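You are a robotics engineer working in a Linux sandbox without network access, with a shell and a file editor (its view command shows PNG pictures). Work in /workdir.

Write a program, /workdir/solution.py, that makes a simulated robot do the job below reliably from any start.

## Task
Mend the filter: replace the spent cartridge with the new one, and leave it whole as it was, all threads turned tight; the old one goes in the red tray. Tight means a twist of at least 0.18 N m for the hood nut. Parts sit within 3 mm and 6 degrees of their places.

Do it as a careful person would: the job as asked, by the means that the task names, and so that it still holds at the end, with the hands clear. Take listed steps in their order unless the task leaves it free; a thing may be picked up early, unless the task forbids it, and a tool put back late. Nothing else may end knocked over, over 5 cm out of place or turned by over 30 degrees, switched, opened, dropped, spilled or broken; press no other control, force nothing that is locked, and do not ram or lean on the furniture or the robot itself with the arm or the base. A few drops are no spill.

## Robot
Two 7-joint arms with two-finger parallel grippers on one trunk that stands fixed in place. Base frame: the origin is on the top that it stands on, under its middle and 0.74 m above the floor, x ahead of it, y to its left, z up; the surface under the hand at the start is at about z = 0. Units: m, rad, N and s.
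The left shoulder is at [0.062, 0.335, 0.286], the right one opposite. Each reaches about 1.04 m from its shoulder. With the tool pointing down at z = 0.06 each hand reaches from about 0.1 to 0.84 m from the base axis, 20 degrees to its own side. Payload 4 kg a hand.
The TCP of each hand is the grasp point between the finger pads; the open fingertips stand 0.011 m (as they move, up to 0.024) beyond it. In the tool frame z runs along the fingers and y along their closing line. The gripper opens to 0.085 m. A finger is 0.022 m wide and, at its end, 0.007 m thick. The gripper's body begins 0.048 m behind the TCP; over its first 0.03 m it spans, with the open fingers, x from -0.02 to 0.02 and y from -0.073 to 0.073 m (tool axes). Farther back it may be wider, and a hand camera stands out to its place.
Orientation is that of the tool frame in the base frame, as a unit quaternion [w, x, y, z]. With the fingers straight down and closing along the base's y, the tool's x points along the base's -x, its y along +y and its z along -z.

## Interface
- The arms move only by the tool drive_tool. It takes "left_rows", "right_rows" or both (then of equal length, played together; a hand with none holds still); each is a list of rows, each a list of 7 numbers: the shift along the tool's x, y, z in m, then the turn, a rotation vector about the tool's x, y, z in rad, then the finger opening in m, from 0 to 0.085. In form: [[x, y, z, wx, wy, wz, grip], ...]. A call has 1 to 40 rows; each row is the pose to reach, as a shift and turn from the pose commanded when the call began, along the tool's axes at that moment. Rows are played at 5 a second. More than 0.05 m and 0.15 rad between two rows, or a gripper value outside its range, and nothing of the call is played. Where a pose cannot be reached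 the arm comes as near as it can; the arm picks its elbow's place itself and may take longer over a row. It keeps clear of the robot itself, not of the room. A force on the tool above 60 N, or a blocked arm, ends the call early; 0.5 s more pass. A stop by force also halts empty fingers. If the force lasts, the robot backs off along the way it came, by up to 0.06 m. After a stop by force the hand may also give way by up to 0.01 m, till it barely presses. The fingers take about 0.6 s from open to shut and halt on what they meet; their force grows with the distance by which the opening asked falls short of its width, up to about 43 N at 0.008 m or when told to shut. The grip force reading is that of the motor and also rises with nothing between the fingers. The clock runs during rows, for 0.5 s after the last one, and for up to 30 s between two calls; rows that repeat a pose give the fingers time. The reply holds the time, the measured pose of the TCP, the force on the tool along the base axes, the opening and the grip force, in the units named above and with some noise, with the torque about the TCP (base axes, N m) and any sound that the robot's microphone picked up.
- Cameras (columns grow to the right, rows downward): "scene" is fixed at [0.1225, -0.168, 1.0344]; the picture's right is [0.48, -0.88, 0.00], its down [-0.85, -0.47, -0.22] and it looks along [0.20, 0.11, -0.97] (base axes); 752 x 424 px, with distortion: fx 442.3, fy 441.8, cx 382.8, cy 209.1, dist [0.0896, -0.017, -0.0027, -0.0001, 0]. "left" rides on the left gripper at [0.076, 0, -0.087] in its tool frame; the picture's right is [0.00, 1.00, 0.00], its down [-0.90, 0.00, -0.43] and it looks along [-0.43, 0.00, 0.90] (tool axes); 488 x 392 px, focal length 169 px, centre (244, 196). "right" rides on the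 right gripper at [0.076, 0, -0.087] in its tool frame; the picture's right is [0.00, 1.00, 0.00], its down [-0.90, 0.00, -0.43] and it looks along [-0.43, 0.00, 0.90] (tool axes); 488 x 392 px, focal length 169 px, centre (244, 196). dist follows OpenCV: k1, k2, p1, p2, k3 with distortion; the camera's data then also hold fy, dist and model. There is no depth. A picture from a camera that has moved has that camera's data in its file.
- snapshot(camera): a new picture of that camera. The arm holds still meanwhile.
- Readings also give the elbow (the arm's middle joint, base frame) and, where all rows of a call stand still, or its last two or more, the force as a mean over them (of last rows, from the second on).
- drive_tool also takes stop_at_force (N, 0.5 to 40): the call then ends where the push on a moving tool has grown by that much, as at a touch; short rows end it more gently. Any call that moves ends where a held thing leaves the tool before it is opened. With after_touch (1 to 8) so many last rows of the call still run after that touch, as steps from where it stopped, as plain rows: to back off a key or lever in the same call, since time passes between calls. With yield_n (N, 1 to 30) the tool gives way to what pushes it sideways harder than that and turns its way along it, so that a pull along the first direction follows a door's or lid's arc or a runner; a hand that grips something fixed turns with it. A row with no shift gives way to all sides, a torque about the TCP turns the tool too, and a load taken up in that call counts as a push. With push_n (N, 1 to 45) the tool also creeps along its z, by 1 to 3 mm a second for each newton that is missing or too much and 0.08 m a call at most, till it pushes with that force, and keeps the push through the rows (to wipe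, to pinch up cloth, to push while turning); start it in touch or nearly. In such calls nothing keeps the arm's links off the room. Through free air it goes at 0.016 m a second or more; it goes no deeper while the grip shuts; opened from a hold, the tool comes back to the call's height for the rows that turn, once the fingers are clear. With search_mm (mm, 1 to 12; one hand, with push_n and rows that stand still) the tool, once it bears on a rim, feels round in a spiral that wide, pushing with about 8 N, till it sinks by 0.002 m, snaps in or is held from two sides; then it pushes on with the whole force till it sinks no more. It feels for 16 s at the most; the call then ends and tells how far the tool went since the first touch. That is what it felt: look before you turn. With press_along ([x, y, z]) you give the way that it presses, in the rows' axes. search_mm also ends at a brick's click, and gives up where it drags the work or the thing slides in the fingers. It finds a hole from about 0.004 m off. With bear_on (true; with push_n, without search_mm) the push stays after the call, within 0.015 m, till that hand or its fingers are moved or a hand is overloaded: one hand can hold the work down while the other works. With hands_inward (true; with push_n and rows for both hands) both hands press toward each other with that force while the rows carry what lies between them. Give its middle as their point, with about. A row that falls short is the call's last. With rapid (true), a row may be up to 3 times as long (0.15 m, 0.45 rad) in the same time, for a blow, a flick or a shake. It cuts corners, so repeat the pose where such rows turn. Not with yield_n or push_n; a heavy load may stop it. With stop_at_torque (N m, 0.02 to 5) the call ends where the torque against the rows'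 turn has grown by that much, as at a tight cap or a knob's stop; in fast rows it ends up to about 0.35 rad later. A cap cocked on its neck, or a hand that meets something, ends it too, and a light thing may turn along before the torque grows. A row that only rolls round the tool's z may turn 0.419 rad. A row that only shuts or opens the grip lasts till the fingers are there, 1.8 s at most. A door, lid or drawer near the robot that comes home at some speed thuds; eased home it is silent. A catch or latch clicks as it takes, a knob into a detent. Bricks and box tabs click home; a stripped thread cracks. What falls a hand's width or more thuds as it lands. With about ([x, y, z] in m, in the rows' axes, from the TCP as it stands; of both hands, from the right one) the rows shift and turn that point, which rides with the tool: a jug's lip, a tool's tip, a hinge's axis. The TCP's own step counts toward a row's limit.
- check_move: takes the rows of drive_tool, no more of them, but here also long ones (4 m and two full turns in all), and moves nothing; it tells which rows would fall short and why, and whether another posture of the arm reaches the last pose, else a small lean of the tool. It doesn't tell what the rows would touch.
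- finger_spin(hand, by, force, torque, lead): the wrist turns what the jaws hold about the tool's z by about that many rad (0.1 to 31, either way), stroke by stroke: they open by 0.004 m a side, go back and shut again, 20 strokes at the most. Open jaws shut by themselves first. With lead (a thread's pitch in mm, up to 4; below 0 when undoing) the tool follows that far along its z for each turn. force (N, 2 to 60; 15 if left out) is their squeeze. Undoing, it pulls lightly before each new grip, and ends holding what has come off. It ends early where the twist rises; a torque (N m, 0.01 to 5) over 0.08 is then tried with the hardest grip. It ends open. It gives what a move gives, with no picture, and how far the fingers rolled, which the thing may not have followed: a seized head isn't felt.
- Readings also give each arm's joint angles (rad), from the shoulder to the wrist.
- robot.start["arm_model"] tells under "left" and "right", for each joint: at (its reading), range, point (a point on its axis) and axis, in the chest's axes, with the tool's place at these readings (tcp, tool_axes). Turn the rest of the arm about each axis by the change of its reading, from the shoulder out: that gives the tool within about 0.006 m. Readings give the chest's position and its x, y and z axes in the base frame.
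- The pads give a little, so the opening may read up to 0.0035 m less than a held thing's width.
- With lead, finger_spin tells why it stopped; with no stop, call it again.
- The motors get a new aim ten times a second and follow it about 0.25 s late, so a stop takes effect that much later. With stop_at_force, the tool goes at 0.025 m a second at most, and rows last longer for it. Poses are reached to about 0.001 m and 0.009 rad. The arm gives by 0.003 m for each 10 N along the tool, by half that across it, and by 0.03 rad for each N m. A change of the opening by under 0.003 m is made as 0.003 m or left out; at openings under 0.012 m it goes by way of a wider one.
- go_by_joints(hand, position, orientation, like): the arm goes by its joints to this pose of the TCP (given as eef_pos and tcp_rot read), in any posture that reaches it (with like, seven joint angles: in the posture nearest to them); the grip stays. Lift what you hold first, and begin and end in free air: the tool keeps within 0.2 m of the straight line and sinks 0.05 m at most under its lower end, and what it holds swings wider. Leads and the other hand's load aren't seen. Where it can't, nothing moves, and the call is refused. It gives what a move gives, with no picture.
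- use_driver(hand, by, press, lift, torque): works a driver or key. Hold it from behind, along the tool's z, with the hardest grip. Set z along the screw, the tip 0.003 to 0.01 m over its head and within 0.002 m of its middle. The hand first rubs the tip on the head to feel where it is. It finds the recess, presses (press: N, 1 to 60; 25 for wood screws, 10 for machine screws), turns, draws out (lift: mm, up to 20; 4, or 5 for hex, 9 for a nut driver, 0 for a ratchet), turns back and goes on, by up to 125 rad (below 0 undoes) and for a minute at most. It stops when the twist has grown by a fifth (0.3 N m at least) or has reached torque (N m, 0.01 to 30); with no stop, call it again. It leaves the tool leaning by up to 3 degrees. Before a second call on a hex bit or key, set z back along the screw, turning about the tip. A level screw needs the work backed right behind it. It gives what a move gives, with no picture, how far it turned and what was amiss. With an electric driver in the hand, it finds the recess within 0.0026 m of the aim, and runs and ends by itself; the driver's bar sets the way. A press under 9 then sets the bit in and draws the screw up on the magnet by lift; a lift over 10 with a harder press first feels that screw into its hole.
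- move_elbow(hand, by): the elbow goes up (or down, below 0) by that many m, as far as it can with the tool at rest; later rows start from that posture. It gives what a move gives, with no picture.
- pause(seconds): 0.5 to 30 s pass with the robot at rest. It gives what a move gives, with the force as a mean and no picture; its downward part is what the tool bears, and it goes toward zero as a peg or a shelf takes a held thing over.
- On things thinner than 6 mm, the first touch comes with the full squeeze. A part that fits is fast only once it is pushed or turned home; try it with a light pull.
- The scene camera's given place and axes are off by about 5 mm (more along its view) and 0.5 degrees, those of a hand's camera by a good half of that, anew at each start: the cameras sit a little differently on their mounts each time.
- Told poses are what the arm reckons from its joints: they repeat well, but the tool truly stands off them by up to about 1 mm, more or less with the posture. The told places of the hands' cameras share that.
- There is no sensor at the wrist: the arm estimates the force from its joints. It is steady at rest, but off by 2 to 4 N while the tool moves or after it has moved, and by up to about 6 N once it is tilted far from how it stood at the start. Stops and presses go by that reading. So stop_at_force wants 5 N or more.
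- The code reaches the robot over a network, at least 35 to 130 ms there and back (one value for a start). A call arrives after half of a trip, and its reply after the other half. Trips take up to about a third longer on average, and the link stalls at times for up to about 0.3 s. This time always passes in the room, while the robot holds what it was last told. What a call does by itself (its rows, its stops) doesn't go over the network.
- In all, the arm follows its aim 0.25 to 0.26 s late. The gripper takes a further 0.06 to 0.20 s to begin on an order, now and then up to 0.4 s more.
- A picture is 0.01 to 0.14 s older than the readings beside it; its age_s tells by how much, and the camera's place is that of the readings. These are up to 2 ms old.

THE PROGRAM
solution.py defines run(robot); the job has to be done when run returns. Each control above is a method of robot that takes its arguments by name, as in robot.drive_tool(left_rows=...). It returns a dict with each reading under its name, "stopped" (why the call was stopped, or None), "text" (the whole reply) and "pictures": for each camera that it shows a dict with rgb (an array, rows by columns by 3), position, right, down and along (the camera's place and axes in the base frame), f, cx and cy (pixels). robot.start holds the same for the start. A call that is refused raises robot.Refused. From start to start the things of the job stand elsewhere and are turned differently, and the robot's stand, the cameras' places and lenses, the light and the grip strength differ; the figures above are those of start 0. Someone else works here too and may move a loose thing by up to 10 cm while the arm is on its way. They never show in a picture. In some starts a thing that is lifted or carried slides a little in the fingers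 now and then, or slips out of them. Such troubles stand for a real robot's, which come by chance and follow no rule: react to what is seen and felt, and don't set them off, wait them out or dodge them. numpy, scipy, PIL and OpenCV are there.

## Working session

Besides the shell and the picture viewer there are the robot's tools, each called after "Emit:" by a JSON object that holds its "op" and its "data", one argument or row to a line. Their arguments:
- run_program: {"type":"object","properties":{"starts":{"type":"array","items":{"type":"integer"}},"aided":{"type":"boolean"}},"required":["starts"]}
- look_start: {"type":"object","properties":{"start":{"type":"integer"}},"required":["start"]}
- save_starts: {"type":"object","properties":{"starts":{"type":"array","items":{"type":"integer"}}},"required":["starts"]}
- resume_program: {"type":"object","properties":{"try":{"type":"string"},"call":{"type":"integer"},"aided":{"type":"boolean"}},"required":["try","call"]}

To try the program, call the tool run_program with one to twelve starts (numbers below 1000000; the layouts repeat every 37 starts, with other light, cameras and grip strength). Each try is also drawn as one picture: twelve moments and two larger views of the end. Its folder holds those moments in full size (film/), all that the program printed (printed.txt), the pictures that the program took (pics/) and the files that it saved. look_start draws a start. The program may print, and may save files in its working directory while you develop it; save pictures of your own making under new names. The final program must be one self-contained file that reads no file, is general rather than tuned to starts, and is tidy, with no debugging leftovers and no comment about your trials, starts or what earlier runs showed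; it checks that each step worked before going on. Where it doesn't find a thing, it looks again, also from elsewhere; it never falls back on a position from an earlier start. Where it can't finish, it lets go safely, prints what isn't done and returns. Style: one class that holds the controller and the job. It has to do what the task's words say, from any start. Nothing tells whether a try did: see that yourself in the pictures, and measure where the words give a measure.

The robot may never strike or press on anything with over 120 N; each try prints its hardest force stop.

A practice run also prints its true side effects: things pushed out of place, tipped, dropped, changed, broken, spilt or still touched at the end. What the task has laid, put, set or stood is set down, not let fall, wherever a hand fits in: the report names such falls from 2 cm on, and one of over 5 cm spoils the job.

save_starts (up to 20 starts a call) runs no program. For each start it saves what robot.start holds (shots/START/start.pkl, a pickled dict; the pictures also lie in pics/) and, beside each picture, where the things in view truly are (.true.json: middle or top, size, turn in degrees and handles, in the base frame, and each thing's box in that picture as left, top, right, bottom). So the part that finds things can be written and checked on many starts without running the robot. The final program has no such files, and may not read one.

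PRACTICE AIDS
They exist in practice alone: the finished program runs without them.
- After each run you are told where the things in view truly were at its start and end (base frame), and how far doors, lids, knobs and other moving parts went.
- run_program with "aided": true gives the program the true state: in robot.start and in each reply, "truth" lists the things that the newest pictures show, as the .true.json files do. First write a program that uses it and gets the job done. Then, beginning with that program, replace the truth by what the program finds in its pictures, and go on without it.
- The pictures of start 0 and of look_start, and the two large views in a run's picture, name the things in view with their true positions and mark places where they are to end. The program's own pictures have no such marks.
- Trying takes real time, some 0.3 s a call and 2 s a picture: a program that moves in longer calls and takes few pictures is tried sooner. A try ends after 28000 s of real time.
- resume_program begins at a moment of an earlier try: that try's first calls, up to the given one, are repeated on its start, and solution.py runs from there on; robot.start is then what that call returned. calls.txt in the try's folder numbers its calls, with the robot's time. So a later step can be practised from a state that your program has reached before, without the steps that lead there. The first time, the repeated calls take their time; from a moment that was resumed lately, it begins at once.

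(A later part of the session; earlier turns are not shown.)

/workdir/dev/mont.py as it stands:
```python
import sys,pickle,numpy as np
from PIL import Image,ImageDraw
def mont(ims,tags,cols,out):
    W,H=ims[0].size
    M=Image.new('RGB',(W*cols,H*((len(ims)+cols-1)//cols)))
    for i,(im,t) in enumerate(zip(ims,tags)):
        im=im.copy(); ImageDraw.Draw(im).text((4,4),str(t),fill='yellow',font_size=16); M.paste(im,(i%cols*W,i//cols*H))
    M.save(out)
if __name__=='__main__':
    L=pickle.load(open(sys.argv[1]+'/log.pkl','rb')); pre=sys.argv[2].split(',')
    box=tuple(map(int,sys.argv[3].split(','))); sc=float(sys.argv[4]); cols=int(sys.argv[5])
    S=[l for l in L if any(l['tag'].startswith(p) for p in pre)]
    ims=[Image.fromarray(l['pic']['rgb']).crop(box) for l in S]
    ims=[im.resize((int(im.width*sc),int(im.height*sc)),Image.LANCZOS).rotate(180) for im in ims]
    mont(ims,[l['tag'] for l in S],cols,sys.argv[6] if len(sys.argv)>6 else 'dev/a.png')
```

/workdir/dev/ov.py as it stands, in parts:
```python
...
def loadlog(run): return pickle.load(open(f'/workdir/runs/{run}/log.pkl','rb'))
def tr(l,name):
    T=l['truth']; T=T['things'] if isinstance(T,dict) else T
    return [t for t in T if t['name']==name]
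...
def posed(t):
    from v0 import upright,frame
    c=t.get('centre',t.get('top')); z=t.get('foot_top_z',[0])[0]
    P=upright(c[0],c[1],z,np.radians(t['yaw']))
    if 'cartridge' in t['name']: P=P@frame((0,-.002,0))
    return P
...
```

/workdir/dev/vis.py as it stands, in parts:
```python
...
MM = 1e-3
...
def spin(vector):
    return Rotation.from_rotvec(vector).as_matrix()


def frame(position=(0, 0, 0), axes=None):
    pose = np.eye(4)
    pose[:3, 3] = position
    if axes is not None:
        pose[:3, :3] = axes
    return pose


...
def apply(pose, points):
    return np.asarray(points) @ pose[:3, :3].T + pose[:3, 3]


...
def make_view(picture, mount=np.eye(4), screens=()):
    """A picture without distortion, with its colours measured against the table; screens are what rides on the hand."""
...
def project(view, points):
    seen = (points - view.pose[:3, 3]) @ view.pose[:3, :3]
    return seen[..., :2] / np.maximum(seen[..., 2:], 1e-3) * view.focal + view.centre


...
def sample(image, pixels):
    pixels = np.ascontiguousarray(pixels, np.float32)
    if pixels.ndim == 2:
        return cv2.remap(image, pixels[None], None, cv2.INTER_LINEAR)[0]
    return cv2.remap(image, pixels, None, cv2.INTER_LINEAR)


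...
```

```bash
cd /workdir/dev; cat > t7.py <<'E'
from ov import *
from vis import *
mt=np.load('mount.npy'); MT=frame(mt[:3],spin(mt[3:]))
ims=[];tags=[]
for l in loadlog('004_start0')+loadlog('008_start0'):
    if l['tag'] in('filt216','filt261','filt396','empty270','empty450','oldat'):
        v=make_view(l['pic'],MT); P=posed(tr(l,'filter tub')[0])
        y=-30.6 if l['tag'] not in('filt396','empty450') else 34.8
        x,z=np.meshgrid(np.arange(-35,35,.2),np.arange(50,0,-.2)); G=np.dstack([x,0*x+y,z])*MM
        im=Image.fromarray(sample(v.rgb,project(v,apply(P,G))).astype(np.uint8)); d=ImageDraw.Draw(im)
        for zz in range(0,50,10): d.line([0,(50-zz)*5,20,(50-zz)*5],fill='yellow')
        ims.append(im); tags.append(l['tag'])
mont(ims,tags,3,'a.png')
E
python3 t7.py; cat ../runs/013_start12/printed.txt | head -30 | cut -c1-700
```

```text
at 11.0 [([0.192, -0.136, 0.033], -117.0, 0), ([0.219, -0.084, 0.072], -117.0, 0), ([0.165, -0.187, 0.072], -117.0, 0)] [1.669, 0.761, 0.518, 1.511, -0.422, 0.984, 0.141]
A0 21.0 [([0.192, -0.136, 0.033], -117.0, 0), ([0.218, -0.085, 0.072], -117.0, 0), ([0.165, -0.188, 0.073], 62.0, 0)] [0.911, 0.901, -0.86, 1.477, 0.733, 1.103, 0.822]
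A1 28.4 [([0.191, -0.136, 0.033], -117.0, 0), ([0.217, -0.084, 0.072], -117.0, 0), ([0.165, -0.188, 0.073], -119.0, 0)] [0.962, 0.853, -0.745, 1.484, 0.635, 1.052, 0.888]
A2 35.7 [([0.191, -0.135, 0.033], -115.0, 0), ([0.216, -0.083, 0.072], -115.0, 0), ([0.166, -0.187, 0.074], 59.0, 0)] [0.909, 0.897, -0.862, 1.477, 0.73, 1.105, 0.829]
[1.82, 0.831, 0.81, 1.52, -0.658, 1.077, -1.257]
B0 50.6 [([0.191, -0.136, 0.033], -116.0, 0), ([0.216, -0.083, 0.072], -116.0, 0), ([0.166, -0.188, 0.075], -3.0, 0)] [0.836, 0.995, -1.068, 1.473, 0.902, 1.213, 1.742]
B1 63.4 [([0.191, -0.136, 0.033], -116.0, 0), ([0.216, -0.083, 0.072], -116.0, 0), ([0.166, -0.188, 0.076], -67.0, 0)] [0.831, 1.002, -1.086, 1.471, 0.913, 1.225, 1.738]
B2 76.3 [([0.191, -0.136, 0.033], -116.0, 0), ([0.216, -0.083, 0.072], -116.0, 0), ([0.165, -0.188, 0.076], -128.0, 0)] [0.829, 1.002, -1.087, 1.471, 0.915, 1.227, 1.731]
[1.489, 0.714, 0.202, 1.504, -0.161, 0.935, -2.667]
C0 92.8 [([0.191, -0.136, 0.033], -116.0, 0), ([0.216, -0.084, 0.072], -116.0, 0), ([0.165, -0.188, 0.076], -9.0, 0)] [1.403, 0.716, 0.065, 1.499, -0.056, 0.929, -2.25]
C1 103.7 [([0.191, -0.136, 0.033], -116.0, 0), ([0.216, -0.083, 0.072], -116.0, 0), ([0.165, -0.188, 0.075], 107.0, 0)] [1.396, 0.714, 0.052, 1.501, -0.045, 0.925, -2.262]
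C2 114.5 [([0.19, -0.136, 0.033], -116.0, 0), ([0.216, -0.084, 0.072], -116.0, 0), ([0.165, -0.188, 0.074], -133.0, 0)] [1.4, 0.714, 0.056, 1.504, -0.045, 0.92, -2.265]
[0.86, 0.955, -0.99, 1.477, 0.838, 1.166, 1.281]
D0 129.6 [([0.19, -0.136, 0.033], -116.0, 0), ([0.216, -0.084, 0.072], -116.0, 0), ([0.165, -0.188, 0.075], 46.0, 0)] [0.904, 0.901, -0.873, 1.482, 0.74, 1.105, 0.815]
D1 138.3 [([0.191, -0.135, 0.033], -116.0, 0), ([0.216, -0.083, 0.072], -116.0, 0), ([0.166, -0.188, 0.075], -134.0, 0)] [0.904, 0.901, -0.874, 1.477, 0.738, 1.11, 0.824]
D2 147.3 [([0.191, -0.135, 0.033], -115.0, 0), ([0.216, -0.083, 0.072], -115.0, 0), ([0.166, -0.188, 0.076], 46.0, 0)] [0.897, 0.908, -0.89, 1.475, 0.75, 1.121, 0.817]
[1.316, 0.721, -0.089, 1.492, 0.075, 0.934, -1.826]
```

View /workdir/dev/a.png

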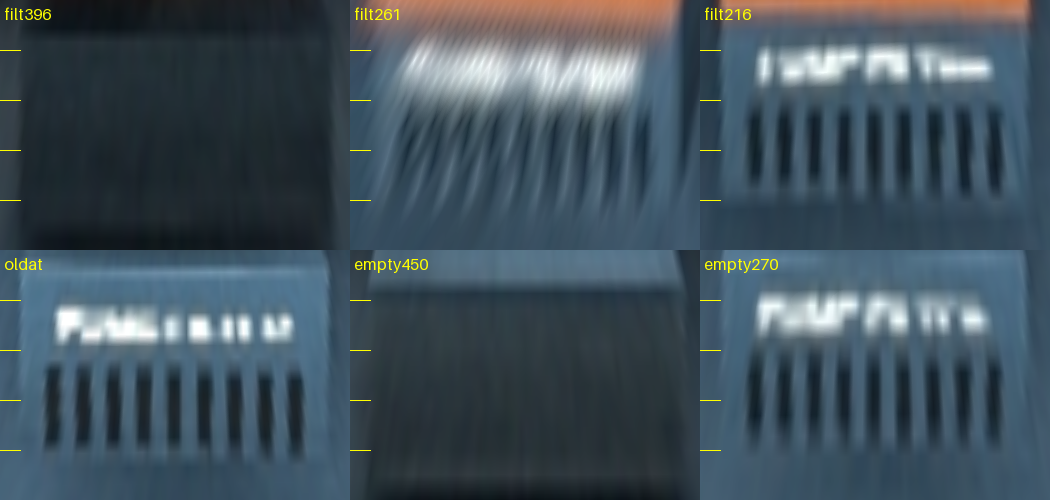

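```bash
cd /workdir && ls && ls dev runs && cat dev/vis.py
```

```text
dev
pics
runs
shots
solution.py
start0
dev:
D.json
D2.json
a.png
b.png
base.py
c.png
dims.py
e1.py
m0.png
m1.png
m2.png
mont.py
mount.npy
o0.txt
o1.txt
ov.py
pp.sh
summ.py
t1.py
t2.py
t3.py
t4.py
t5.py
t6.py
t7.py
v0.py
v1.py
vis.py

runs:
003_start0
004_start0
005_start0
006_start0
007_start0
008_start0
009_start0
010_start0
011_start0
012_start0
012_start4
013_start0
013_start10
013_start12
013_start28
013_start30
013_start4
"""Replaces the spent cartridge of the fume filter and screws the hood back on."""
from types import SimpleNamespace as Record

import cv2
import numpy as np
from scipy.spatial.transform import Rotation

MM = 1e-3
TURN = 2 * np.pi


# ---------------------------------------------------------------- poses (4 x 4 matrices)

def spin(vector):
    return Rotation.from_rotvec(vector).as_matrix()


def frame(position=(0, 0, 0), axes=None):
    pose = np.eye(4)
    pose[:3, 3] = position
    if axes is not None:
        pose[:3, :3] = axes
    return pose


def upright(x=0.0, y=0.0, z=0.0, yaw=0.0):
    return frame((x, y, z), spin((0, 0, yaw)))


def turned(pose, yaw):
    """The pose turned about the vertical through its own origin."""
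    return frame(pose[:3, 3], spin((0, 0, yaw)) @ pose[:3, :3])


def apply(pose, points):
    return np.asarray(points) @ pose[:3, :3].T + pose[:3, 3]


def heading(pose):
    return np.arctan2(pose[1, 0], pose[0, 0])


def wrap(angle, period=TURN):
    return (angle + period / 2) % period - period / 2


def gap(a, b):
    """The level distance between two poses."""
    return np.linalg.norm(a[:2, 3] - b[:2, 3])


def ramp(x, zero, one):
    return np.clip((x - zero) / (one - zero), 0, 1)


# ---------------------------------------------------------------- shapes of the parts (mm)

TABLE, HAND, VAGUE, BLUE, ORANGE, RED, TAN, GREEN, DARK, PALE, BLACK = range(11)
# Each colour as log red/green, log blue/green and log brightness, against the table's grey.
TINT = np.array([(0, 0, 0), (0, 0, -1), (0, 0, 0), (-0.22, 0.23, -0.5), (0.57, -0.5, -0.5), (0.87, 0, -0.5),
                 (0.15, -0.28, -0.2), (-0.18, -0.16, -0.5), (0, 0.04, -0.9), (0, 0, 0.1), (0, 0.04, -1.7)])
# Hue and its tolerance in degrees, and the least saturation.
HUES = {BLUE: (134, 25, 0.18), ORANGE: (-41, 17, 0.42), RED: (0, 8, 0.45), TAN: (-62, 13, 0.2), GREEN: (-138, 25, 0.15)}


def box(colour, x0, x1, y0, y1, z0, z1):
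    (x0, x1), (y0, y1) = sorted((x0, x1)), sorted((y0, y1))
    return colour, np.array([[x0, y0], [x1, y0], [x1, y1], [x0, y1]], float), z0, z1


def drum(colour, radius, z0, z1, x=0.0, sides=20):
    angles = np.arange(sides) * TURN / sides
    return colour, np.c_[x + radius * np.cos(angles), radius * np.sin(angles)], z0, z1


def shape(solids, spacing=2.5):
    """Turns coloured prisms into bounding planes, for casting rays, and into points along their edges."""
    planes, first, corners, points, tangents = [], [], [], [], []
    for _, polygon, z0, z1 in solids:
        first.append(len(planes))
        planes += [(0, 0, 1, z1), (0, 0, -1, -z0)]
        for a, b in zip(polygon, np.roll(polygon, -1, 0)):
            normal = np.array([b[1] - a[1], a[0] - b[0]]) / np.linalg.norm(b - a)
            planes.append((*normal, 0, normal @ a))
            corners += [(*a, z0), (*a, z1)]
            for p, q in np.array([((*a, z0), (*b, z0)), ((*a, z1), (*b, z1)), ((*a, z0), (*a, z1))]):
                length = np.linalg.norm(q - p)
                count = int(length / spacing + 0.5)
                points += [p + (k + 0.5) / count * (q - p) for k in range(count)]
                tangents += [(q - p) / length] * count
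    planes = np.array(planes, float)
    return Record(normals=planes[:, :3], offsets=planes[:, 3] * MM, first=np.array(first),
                  owner=np.searchsorted(first, np.arange(len(planes)), "right") - 1,
                  colours=np.array([solid[0] for solid in solids]), corners=np.array(corners) * MM,
                  points=np.array(points).reshape(-1, 3) * MM, tangents=np.array(tangents).reshape(-1, 3))


def both(solids):
    return solids(1) + solids(-1)


CELLS = [box(DARK, x - 4.65, x + 4.65, y - 4.65, y + 4.65, 56, 56.05)
         for x in np.arange(-1.5, 2) * 11.25 for y in np.arange(-1.5, 2) * 11.25]
KEY = box(VAGUE, -3, 3, 25, 29, 0, 34)
SHAPES = {
    "tub": shape([box(BLUE, -70.4, 70.4, -40.4, 40.8, 0, 8.3), box(BLUE, -31, 31, -30.6, -26, 8.3, 46),
                  box(BLUE, -31, 31, 31, 34.8, 8.3, 46)]
                 + both(lambda k: [box(BLUE, 26 * k, 31 * k, -26, 31, 8.3, 46), box(BLUE, 5 * k, 26 * k, 26, 31, 8.3, 46),
                                   box(BLUE, 31 * k, 66.6 * k, -8.5, 8.5, 8.3, 46), drum(VAGUE, 3.4, 46, 66, 58 * k, 8)])),
    "hood": shape([box(ORANGE, -30.8, 30.8, -30.8, 30.8, 0, 21.8), box(ORANGE, -23.9, 23.9, -23.8, 23.8, 21.8, 40),
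                   box(VAGUE, -21.5, 21.5, -21.5, 21.5, 40, 40.05)]
                  + both(lambda k: [box(ORANGE, 30.8 * k, 66.9 * k, -8.9, 8.9, 0, 6), drum(VAGUE, 4, 6, 6.05, 58 * k, 8)])),
    "nut": shape([drum(DARK, 12.55, 28.9, 41), drum(DARK, 7.75, 0, 28.9), drum(BLACK, 3.4, 41, 41.05, sides=12)]),
    "new cartridge": shape([box(PALE, -25.1, 25.1, -25.1, 25.1, 0, 56), box(GREEN, -21, 21, -25.15, -25.1, 40.2, 53.8),
                            KEY] + CELLS),
    "spent cartridge": shape([box(TAN, -25.1, 25.1, -25.1, 25.1, 0, 56), KEY]),
    "tray": shape([box(RED, -60, 60, -50, 50, 0, 4)]
                  + both(lambda k: [box(RED, 61 * k, 65 * k, -46, 46, 0, 25), box(RED, -56, 56, 51 * k, 55 * k, 0, 25)])),
    "leaflet": shape([box(PALE, -210, 210, 0, 297, -3, 0), box(BLUE, -190, -85, 148, 195, 0, 0.1),
                      box(BLUE, -52, 52, 25, 62, 0, 0.1), box(ORANGE, -25, 30, 62, 98, 0, 0.1),
                      box(BLUE, 73, 195, 25, 93, 0, 0.1), box(ORANGE, 107, 161, 32, 86, 0, 0.2),
                      box(ORANGE, 115, 160, 185, 212, 0, 0.1)], spacing=12),
}
GRID = shape([box(PALE, -25.1, 25.1, -25.1, 25.1, 55.9, 56)] + CELLS)
LEANING = frame(axes=spin((np.radians(60), 0, 0)))
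# How each part is searched for: its telling colours, points of the first of them, the step and the turn that repeats it.
LOOKS = {
    "tub": Record(colours=(BLUE,), anchors=[(0, 0, 20)], size=50, step=8, period=np.pi),
    "hood": Record(colours=(ORANGE,), anchors=[(0, 0, 25)], size=30, step=6, period=np.pi),
    "nut": Record(colours=(DARK,), anchors=[(0, 0, 30)], size=12, step=4, period=TURN),
    "new cartridge": Record(colours=(DARK,), anchors=[(0, 0, 56)], size=16, step=2, period=np.pi / 2),
    "spent cartridge": Record(colours=(TAN,), anchors=[(0, 0, 40)], size=25, step=6, period=np.pi / 2),
    "tray": Record(colours=(RED,), anchors=[(0, 0, 12)], size=45, step=8, period=np.pi),
    "leaflet": Record(colours=(ORANGE, PALE), anchors=[(134, 59, 0), (3, 80, 0)], size=22, step=8, period=TURN),
}


def part(kind, pose=None):
    return Record(kind=kind, shape=SHAPES[kind], pose=pose)


def fingertip(width):
    """How far the fingertips stand beyond the TCP at an opening."""
    return 0.0243 - 0.0572 * (0.996 - np.sqrt(1 - (width / 0.1143 - 0.087) ** 2))


def gripper(tool, width):
    """The gripper, a little oversize, as far as it hides things from its camera."""
    w, tip = width / 2 / MM, fingertip(width) / MM
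    solids = [box(HAND, -21, 21, -60, 60, -80, -54)] + both(lambda k: [
        box(HAND, -12, 12, k * w, k * (w + 14), tip - 40, tip + 1),
        box(HAND, -15, 15, k * (w + 3), k * (w + 33), -60, tip - 38),
        box(HAND, -20, 20, k * max(w - 3, 4), k * (w + 17), -60, tip - 42),
        box(HAND, -20, 20, k * w * 0.75, k * (w + 38), -70, tip - 56)])
    return Record(shape=shape(solids, spacing=1e3), pose=tool)


# ---------------------------------------------------------------- pictures

def make_view(picture, mount=np.eye(4), screens=()):
    """A picture without distortion, with its colours measured against the table; screens are what rides on the hand."""
    rgb = picture["rgb"]
    focal = np.array([picture["f"], picture.get("fy") or picture["f"]], float)
    centre = np.array([picture["cx"], picture["cy"]]) - 0.5
    if picture.get("dist") is not None:
        matrix = np.array([[focal[0], 0, centre[0]], [0, focal[1], centre[1]], [0, 0, 1]])
        rgb = cv2.undistort(rgb, matrix, np.array(picture["dist"], float))
    rgb = rgb.astype(np.float32)
    axes = Rotation.from_matrix(np.array([picture["right"], picture["down"], picture["along"]]).T).as_matrix()
    told = frame(picture["position"], axes)
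    log = np.log(cv2.GaussianBlur(rgb, (0, 0), 0.6) + 8)
    tint = np.dstack([log[..., 0] - log[..., 1], log[..., 2] - log[..., 1], log.mean(2)])
    grey = (np.abs(tint[..., :2]) < 0.3).all(2) & (tint[..., 2] > 4.3) & (tint[..., 2] < 5.25)
    tint -= np.median(tint[grey] if grey.any() else tint.reshape(-1, 3), 0)
    return Record(rgb=rgb, tint=tint, focal=focal, centre=centre, told=told, pose=told @ mount, screens=list(screens))


def project(view, points):
    seen = (points - view.pose[:3, 3]) @ view.pose[:3, :3]
    return seen[..., :2] / np.maximum(seen[..., 2:], 1e-3) * view.focal + view.centre


def rays(view, pixels):
    return np.c_[(pixels - view.centre) / view.focal, np.ones(len(pixels))] @ view.pose[:3, :3].T


def sample(image, pixels):
    pixels = np.ascontiguousarray(pixels, np.float32)
    if pixels.ndim == 2:
        return cv2.remap(image, pixels[None], None, cv2.INTER_LINEAR)[0]
    return cv2.remap(image, pixels, None, cv2.INTER_LINEAR)


def lattice(xs, ys):
    return np.stack(np.meshgrid(xs, ys), -1)


def cast(view, things, pixels):
    """Depth, colour and normal of the first surface behind each pixel, be it a thing's or the table's."""
    eye, ways = view.pose[:3, 3], rays(view, pixels)
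    depth = np.minimum(eye[2] / np.maximum(-ways[:, 2], 1e-6), 10.0)
    colour, normal = np.full(len(ways), TABLE), np.tile([0.0, 0, 1], (len(ways), 1))
    for thing in things:
        body = thing.shape
        normals = body.normals @ thing.pose[:3, :3].T
        slope = ways @ normals.T
        slope[np.abs(slope) < 1e-9] = 1e-9
        reach = (body.offsets - normals @ (eye - thing.pose[:3, 3])) / slope
        entry = np.where(slope < 0, reach, -1.0)
        near = np.maximum.reduceat(entry, body.first, 1)
        far = np.minimum.reduceat(np.where(slope > 0, reach, 1e9), body.first, 1)
        near[(near >= far) | (near < 0)] = 1e9
        hit = np.flatnonzero(near.min(1) < depth)
        solid = near[hit].argmin(1)
        face = np.where(body.owner == solid[:, None], entry[hit], -2).argmax(1)
        depth[hit], colour[hit], normal[hit] = near[hit, solid], body.colours[solid], normals[face]
    return Record(depth=depth, colour=colour, normal=normal, point=eye + ways * depth[:, None])


def likeness(view, colour):
    """How much each pixel looks like a colour, from 0 to 1."""
    red, blue, light = np.moveaxis(view.tint, 2, 0)
    saturation = np.hypot(red, blue)
    if colour == DARK:
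        return ramp(saturation, 0.35, 0.2) * ramp(light, 0.5, -1.3)
    if colour == PALE:
        return ramp(saturation, 0.2, 0.1) * ramp(light, -0.6, 0.4)
    hue, tolerance, least = HUES[colour]
    off = np.abs(wrap(np.degrees(np.arctan2(blue, red)) - hue, 360))
    return ramp(off, 1.6 * tolerance, tolerance) * ramp(saturation, 0.55 * least, least)


def open_pixels(view, screens):
    """1 where none of the screens is in the picture, else 0."""
    height, width = view.rgb.shape[:2]
    pixels = lattice(np.arange(1.5, width, 4), np.arange(1.5, height, 4))
    free = cast(view, screens, pixels.reshape(-1, 2)).colour.reshape(pixels.shape[:2]) == TABLE
    free = cv2.resize(free.astype(np.float32), (width, height), interpolation=cv2.INTER_NEAREST)
    return free * (view.rgb.max(2) > 0)


# ---------------------------------------------------------------- finding a part by its colours

def best_shift(view, maps, group, shifts):
    """The level shift at which the group's colours agree best with the picture's, and that agreement."""
    bare = group[0].kind == "new cartridge" and group[0].pose[2, 2] > 0.9
    if bare:
        group = [Record(shape=GRID, pose=group[0].pose)]
    corners = project(view, np.vstack([apply(t.pose, t.shape.corners) for t in group]))
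    low, high = corners.min(0), corners.max(0)
    margin = 0 if bare else 0.15 * (high - low).max()
    pixels = lattice(*np.linspace(low - margin, high + margin, 26).T).reshape(-1, 2)
    hit = cast(view, group, pixels)
    used = (hit.colour != VAGUE) & ~(bare & (hit.colour == TABLE))
    if used.sum() < 20:
        return 0.0, shifts[0]
    seen = sample(maps.image, project(view, hit.point[used] + np.c_[shifts, np.zeros(len(shifts))][:, None]))
    weight = seen[..., 0]
    total = weight.sum(1, keepdims=True) + 1e-6
    scores = 0
    for k, colour in enumerate(maps.colours):
        wanted = (hit.colour[used] == colour) | ((colour == DARK) & (hit.colour[used] == BLACK))
        a, b = (x - (weight * x).sum(1, keepdims=True) / total for x in (wanted[None], seen[..., k + 1]))
        spread = ((weight * a * a).sum(1) + 1e-6) * ((weight * b * b).sum(1) + 0.004 * total[:, 0])
        scores = scores + (weight * a * b).sum(1) / np.sqrt(spread) * ramp(weight @ wanted / max(wanted.sum(), 1), 0.1, 0.6)
    return scores.max() / len(maps.colours), shifts[scores.argmax()]


def blobs(view, maps, looks, height, centre, radius, count):
    """The level places near a centre where a patch of the first colour stands out."""
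    cell = max(0.0015, 0.5 * looks.step * MM)
    span = np.arange(-radius, radius, cell)
    places = lattice(centre[0] + span, centre[1] + span)
    seen = sample(maps.image, project(view, np.dstack([places, np.full(places.shape[:2], height)])))
    plan = np.ascontiguousarray(seen[..., 1])
    if looks is LOOKS["new cartridge"]:
        plan = cv2.morphologyEx(-plan, cv2.MORPH_TOPHAT, np.ones((5, 5)))
    plan *= seen[..., 0]
    sigma = 0.7 * looks.size * MM / cell
    peak = cv2.GaussianBlur(plan, (0, 0), sigma) - cv2.GaussianBlur(plan, (0, 0), 2 * sigma)
    tops = np.argwhere((peak == cv2.dilate(peak, np.ones((int(2 * sigma) | 1,) * 2))) & (peak > 0.008))
    return [places[i, j] for i, j in sorted(tops, key=lambda ij: -peak[tuple(ij)])[:count]]


def search(view, group, screens, centre=None, radius=0.0):
    """Moves a group of parts on the table to where it looks most likely, and gives that likeness.

    It is sought within the radius of the centre, or else right around where it is thought to be."""
    lead = group[0]
    looks = LOOKS[lead.kind]
    colours = list(dict.fromkeys(c for t in group if t is lead or t.kind == "tub" for c in LOOKS[t.kind].colours))
    layers = [open_pixels(view, screens)] + [cv2.GaussianBlur(likeness(view, c), (0, 0), 0.7) for c in colours]
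    maps = Record(colours=colours, image=np.dstack(layers).astype(np.float32))
    rides = [np.linalg.inv(lead.pose) @ t.pose for t in group]
    span = np.arange(-4, 5) if looks.step > 3 else np.arange(-8, 9)
    steps = lattice(span, span).reshape(-1, 2) * looks.step * MM
    round_one = lead.kind == "nut" and abs(lead.pose[2, 2]) > 0.9

    def placed(pose):
        return [Record(kind=t.kind, shape=t.shape, pose=pose @ ride) for t, ride in zip(group, rides)]

    def best(poses, shifts):
        results = [(*best_shift(view, maps, placed(pose), shifts), pose) for pose in poses]
        score, shift, pose = max(results, key=lambda r: r[0])
        return score, upright(*shift) @ pose

    def polish(pose, scale):
        return best([turned(pose, yaw * scale) for yaw in ((0,) if round_one else (-0.24, -0.12, 0, 0.12, 0.24))], steps * scale)

    starts = [polish(lead.pose, 1.0)[1]] if centre is None else []
    for anchor in np.array(looks.anchors) * MM if centre is not None else ():
        period = looks.period if abs(lead.pose[2, 2]) > 0.9 else TURN
        poses = [turned(lead.pose, yaw) for yaw in ((0,) if round_one else np.arange(-period / 2, period / 2, 0.16))]
        for place in blobs(view, maps, looks, apply(lead.pose, anchor)[2], centre, radius, 6):
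            starts.append(best([upright(*(place - apply(pose, anchor)[:2])) @ pose for pose in poses], steps)[1])
    if not starts:
        return 0.0
    score, pose = max((polish(polish(pose, 0.5)[1], 0.2) for pose in starts), key=lambda r: r[0])
    for thing, ride in zip(group, rides):
        thing.pose = pose @ ride
    return score


# ---------------------------------------------------------------- measuring a part by its edges

def outline(view, scene, thing):
    """The points on a part's edges that show in the picture, with their normals and the colours on both sides."""
    points = apply(thing.pose, thing.shape.points)
    pixels = project(view, points)
    along = project(view, points + thing.shape.tangents @ thing.pose[:3, :3].T * MM) - pixels
    length = np.linalg.norm(along, axis=1)
    depth = (points - view.pose[:3, 3]) @ view.pose[:3, 2]
    facing = length * depth / view.focal[0] / MM
    inside = (pixels > 4).all(1) & (pixels < np.array(view.rgb.shape[1::-1]) - 5).all(1)
    k = np.flatnonzero(inside & (depth > 0.02) & (facing > 0.3))
    across = along[k][:, ::-1] * (1, -1) / length[k, None]
    a, b = (cast(view, scene + view.screens, pixels[k] + side * across) for side in (-0.05, 0.05))
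    ridge = ((a.normal * b.normal).sum(1) < 0.8) & (((b.normal - a.normal) * (b.point - a.point)).sum(1) > 0)
    shows = (np.abs(np.minimum(a.depth, b.depth) - depth[k]) < 0.0006) \
        & ((a.colour != b.colour) | (np.abs(a.depth - b.depth) > 0.002) | ridge) \
        & ~np.isin(a.colour, (HAND, VAGUE)) & ~np.isin(b.colour, (HAND, VAGUE))
    k = k[shows]
    return Record(points=points[k], pixels=pixels[k], across=across[shows], change=TINT[b.colour[shows]] - TINT[a.colour[shows]],
                  weight=np.minimum(facing[k], 1))


def match(view, edge, reach):
    """How many pixels across from each outline point a fitting edge lies in the picture, and how clear it is."""
    offsets = np.arange(-reach - 2, reach + 2.01, 0.5)
    line = edge.pixels[:, None] + offsets[:, None] * edge.across[:, None]
    rgb = sum(sample(view.rgb, line + k * edge.across[:, None, ::-1] * (1, -1)) for k in (-1, 0, 1)) / 3
    slope = np.sqrt(((rgb[:, 2:] - rgb[:, :-2]) ** 2).mean(2))
    tint = sample(view.tint, line)
    change, wanted = tint[:, 8:] - tint[:, :-8], edge.change.copy()
    wanted[np.hypot(wanted[:, 0], wanted[:, 1]) > 0.1, 2] = 0
    fitting = ramp((change * wanted[:, None]).sum(2) / ((wanted ** 2).sum(1)[:, None] + 1e-6), 0.1, 0.35)
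    crease = np.linalg.norm(wanted, axis=1) < 0.15
    fitting[crease] = 0.6 * ramp(np.hypot(change[crease, :, 0], change[crease, :, 1]), 0.35, 0.15)
    here, before, after, offsets = slope[:, 3:-3], slope[:, 2:-4], slope[:, 4:-2], offsets[4:-4]
    clear = fitting * here ** 2 / (here ** 2 + 36) * ((here >= before) & (here > after))
    pick = np.arange(len(clear)), (clear * np.sqrt(here) * np.exp(-(offsets / reach) ** 2)).argmax(1)
    here, before, after = here[pick], before[pick], after[pick]
    return offsets[pick[1]] + 0.25 * np.clip((after - before) / np.maximum(2 * here - before - after, 1e-3), -1, 1), clear[pick]


def fit(views, scene, movers, reaches=(4, 3, 2, 2, 1.5)):
    """Moves groups of parts or cameras till the parts' outlines lie on the edges in the pictures.

    Each mover is a group and how far it is likely to be off, along and about its axes. Each moved part is left with
    `fitted`, the share of its outline that was found."""
    spread = np.concatenate([np.array(s, float) for _, s in movers]) + 1e-7
    total = np.zeros(len(spread))
    things = [t for t in scene if any(t is member for group, _ in movers for member in group)]
    for reach in reaches:
        slopes, offsets, weights = [np.zeros((0, len(spread)))], [np.zeros(0)], [np.zeros(0)]
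        for thing in things:
            found = shown = 0.0
            for view in views:
                edge = outline(view, scene, thing)
                if not len(edge.points):
                    continue
                offset, clear = match(view, edge, reach)
                seen = (edge.points - view.pose[:3, 3]) @ view.pose[:3, :3]
                across = edge.across * view.focal
                pull = np.c_[across, -(across * seen[:, :2]).sum(1) / seen[:, 2]] / seen[:, 2:] @ view.pose[:3, :3].T
                slope = np.zeros((len(pull), len(spread)))
                for i, (group, _) in enumerate(movers):
                    for member, anchor, sign in ((thing, group[0].pose, 1), (view, view.pose, -1)):
                        if any(member is other for other in group):
                            lever = np.cross(edge.points - anchor[:3, 3], pull)
                            slope[:, 6 * i:6 * i + 6] = sign * np.c_[pull @ anchor[:3, :3], lever @ anchor[:3, :3]]
                slopes.append(slope)
                offsets.append(offset)
                weights.append(clear * edge.weight)
                found += edge.weight @ ((clear > 0.2) & (np.abs(offset) < 1))
                shown += edge.weight.sum()
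            thing.fitted = found / max(shown, 20)
        slope, offset, weight = np.vstack(slopes), np.concatenate(offsets), np.concatenate(weights)
        step = np.zeros(len(spread))
        for soft in np.geomspace(reach, 0.3 * reach, 6):
            w = weight / (1 + ((offset - slope @ step) / soft) ** 2) ** 2
            step = np.linalg.solve(slope.T @ (slope * w[:, None]) + np.diag(spread ** -2.0),
                                   slope.T @ (w * offset) - total / spread ** 2)
        total += step
        for (group, _), change in zip(movers, step.reshape(-1, 6)):
            motion = frame(change[:3], spin(change[3:]))
            shared = group[0].pose @ motion @ np.linalg.inv(group[0].pose)
            for member in group:
                member.pose = shared @ member.pose if hasattr(member, "shape") else member.pose @ motion
```

```bash
cd /workdir && cat dev/ov.py dev/mont.py dev/base.py dev/t6.py
```

```text
import sys,pickle,numpy as np,cv2
sys.path.insert(0,'/workdir/dev')
from PIL import Image,ImageDraw
from mont import mont
def toolof(rd,h='left'):
    from v0 import frame,Rotation
    w,x,y,z=rd[h+'_tcp_rot']; return frame(rd[h+'_eef_pos'],Rotation.from_quat([x,y,z,w]).as_matrix())
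def draw(view,marks,box,sc,rot=True):
    im=Image.fromarray(np.clip(view.rgb,0,255).astype(np.uint8)).crop(box); im=im.resize((int(im.width*sc),int(im.height*sc)),Image.BICUBIC)
    d=ImageDraw.Draw(im)
    for uv,col in marks:
        for u,v in uv:
            x,y=(u+.5-box[0])*sc,(v+.5-box[1])*sc; d.rectangle([x-1,y-1,x,y],fill=col)
    return im.rotate(180) if rot else im
def loadlog(run): return pickle.load(open(f'/workdir/runs/{run}/log.pkl','rb'))
def tr(l,name):
    T=l['truth']; T=T['things'] if isinstance(T,dict) else T
    return [t for t in T if t['name']==name]
import json
def shot(s):
    st=pickle.load(open(f'/workdir/shots/{s}/start.pkl','rb'))
    T=json.load(open(f'/workdir/shots/{s}/pics/000_scene.true.json'))['things']
    return st,T
def posed(t):
    from v0 import upright,frame
    c=t.get('centre',t.get('top')); z=t.get('foot_top_z',[0])[0]
    P=upright(c[0],c[1],z,np.radians(t['yaw']))
    if 'cartridge' in t['name']: P=P@frame((0,-.002,0))
    return P
def camtool(pic):
    from v1 import frame,Rotation,spin
    axes=Rotation.from_matrix(np.array([pic['right'],pic['down'],pic['along']]).T).as_matrix()
    return frame(pic['position'],axes)@np.linalg.inv(frame((.0763,0,-.0875),spin((-.3488,-.3487,1.5427))))
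W=dict(newat=.075,newgrip=.05,newover=.05,newover2=.05,newin=.05,hoodgrip=.062,hoodover=.062,hoodin=.062,nutgrip=.024,nutover=.024,nutin=.024,nut0open=.045,nut1open=.045,oldat=.07,oldgrip=.05,oldup=.05,oldup2=.05,oldtray=.05,newleft=.07,oldleft=.07,nut0up=.024,nut1up=.024,nut0low=.024,nut1low=.024,hoodup=.062,hoodup2=.062)
import sys,pickle,numpy as np
from PIL import Image,ImageDraw
def mont(ims,tags,cols,out):
    W,H=ims[0].size
    M=Image.new('RGB',(W*cols,H*((len(ims)+cols-1)//cols)))
    for i,(im,t) in enumerate(zip(ims,tags)):
        im=im.copy(); ImageDraw.Draw(im).text((4,4),str(t),fill='yellow',font_size=16); M.paste(im,(i%cols*W,i//cols*H))
    M.save(out)
if __name__=='__main__':
    L=pickle.load(open(sys.argv[1]+'/log.pkl','rb')); pre=sys.argv[2].split(',')
    box=tuple(map(int,sys.argv[3].split(','))); sc=float(sys.argv[4]); cols=int(sys.argv[5])
    S=[l for l in L if any(l['tag'].startswith(p) for p in pre)]
    ims=[Image.fromarray(l['pic']['rgb']).crop(box) for l in S]
    ims=[im.resize((int(im.width*sc),int(im.height*sc)),Image.LANCZOS).rotate(180) for im in ims]
    mont(ims,[l['tag'] for l in S],cols,sys.argv[6] if len(sys.argv)>6 else 'dev/a.png')
import numpy as np, cv2, pickle, time
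from scipy.spatial.transform import Rotation as Rot

def down(yaw, tilt=0.0):
    c, s = np.cos(yaw), np.sin(yaw)
    R = np.array([[c, s, 0], [s, -c, 0], [0, 0, -1.0]])
    return R @ Rot.from_rotvec([0, tilt, 0]).as_matrix()

class Base:
    def __init__(self, robot):
        self.robot = robot
        self.last = robot.start
        self.grip = {h: min(0.085,robot.start[h+'_width']) for h in ('left','right')}
        self.log = []
    def pose(self, h):
        w, x, y, z = self.last[h + '_tcp_rot']
        return np.array(self.last[h + '_eef_pos']), Rot.from_quat([x, y, z, w]).as_matrix()
    def yaw(self,h):
        R=self.pose(h)[1]; return np.arctan2(R[0,1],-R[1,1])
    def call(self, name, show=True, **kw):
        r = getattr(self.robot, name)(**kw)
        self.last = {**self.last, **r}
        if show: print('>>', name, {k:v for k,v in kw.items() if 'rows' not in k}, '\n  ', self.short(r))
        return r
    def short(self,r):
        return ' | '.join(l for l in r['text'].split('\n') if not any(k in l for k in ('chest','elbow')) and not l.startswith(self.other))
    other='right'
    def move(self, h, p=None, R=None, grip=None, step=0.04, turn=0.14, hold=0, dyaw=None, show=True, **kw):
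        p0, R0 = self.pose(h)
        p = p0 if p is None else np.array(p, float)
        R = R0 if R is None else R
        if grip is not None: self.grip[h] = grip
        d = R0.T @ (p - p0)
        w = Rot.from_matrix(R0.T @ R).as_rotvec()
        n = max(1, int(np.ceil(max(np.linalg.norm(d) / step, np.linalg.norm(w) / turn))))
        rows = [[*(d * k / n), *(w * k / n), self.grip[h]] for k in range(1, n + 1)]
        rows += [rows[-1]] * hold
        rows=[[float(v) for v in r] for r in rows]
        assert len(rows)<=40
        return self.call('drive_tool', show=show, **{h + '_rows': rows}, **kw)
    def snap(self, cam, tag=''):
        r = self.robot.snapshot(camera=cam)
        self.last = {**self.last, **r}
        self.log.append(dict(tag=tag, cam=cam, pic=r['pictures'][cam], truth=r.get('truth'), read={k:v for k,v in r.items() if k not in('pictures','truth','text')}))
        return r['pictures'][cam]
    def save(self):
        pickle.dump(self.log, open('log.pkl','wb'))
    def truth(self, name):
        T=self.last['truth']
        if isinstance(T,dict): T=T['things']
        return [t for t in T if t['name']==name]
from ov import *
from vis import *
import time,sys
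NM={'tub':'filter tub','new cartridge':'new cartridge','tray':'red tray','leaflet':'fume filter leaflet'}
for s in range(int(sys.argv[1]),37,2):
    st,T=shot(s); out=f'{s:2d}'; t0=time.time()
    V={c:make_view(st['pictures'][c],screens=[] if c=='scene' else [gripper(toolof(st,c),.085)]) for c in('scene','left','right')}
    lf=None
    for k in ('leaflet','tub','tray','new cartridge'):
        out+=' |'+k[:3]; best=(0,None)
        tt=[t for t in T if t['name']==NM[k]]
        for c,v in V.items():
            g=[part(k,LEANING if k=='leaflet' else np.eye(4))]
            if k=='tub': g=[part('hood',upright(z=.046))]+g+[part('nut',upright(.058,0,.052)),part('nut',upright(-.058,0,.052))]
            sc=search(v,g,v.screens+([lf] if lf else []),np.array([.45,.1]),.75)
            fit([v],g,[(g,(.01,.01,0,0,0,.1) if k!='leaflet' else (.02,0,0,0,0,0))]); ft=g[0].fitted
            if sc>best[0]: best=(sc,g[0])
            if tt:
                P=posed(tt[0])
                if k=='leaflet': P=P@frame((0,-.0965,0))
                e=gap(P,g[0].pose)*1e3; ye=np.degrees(wrap(heading(P)-heading(g[0].pose),LOOKS[k].period))
                out+=' %2.0f/%2.0f'%(sc*100,ft*100)+(' %2.0f%+3.0f'%(e,ye) if e<30 else ' XXXXX')
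            else: out+=' %.2f  ?   '%sc
        if k=='leaflet': lf=best[1]
    print(out,'%.0fs'%(time.time()-t0),flush=True)
```

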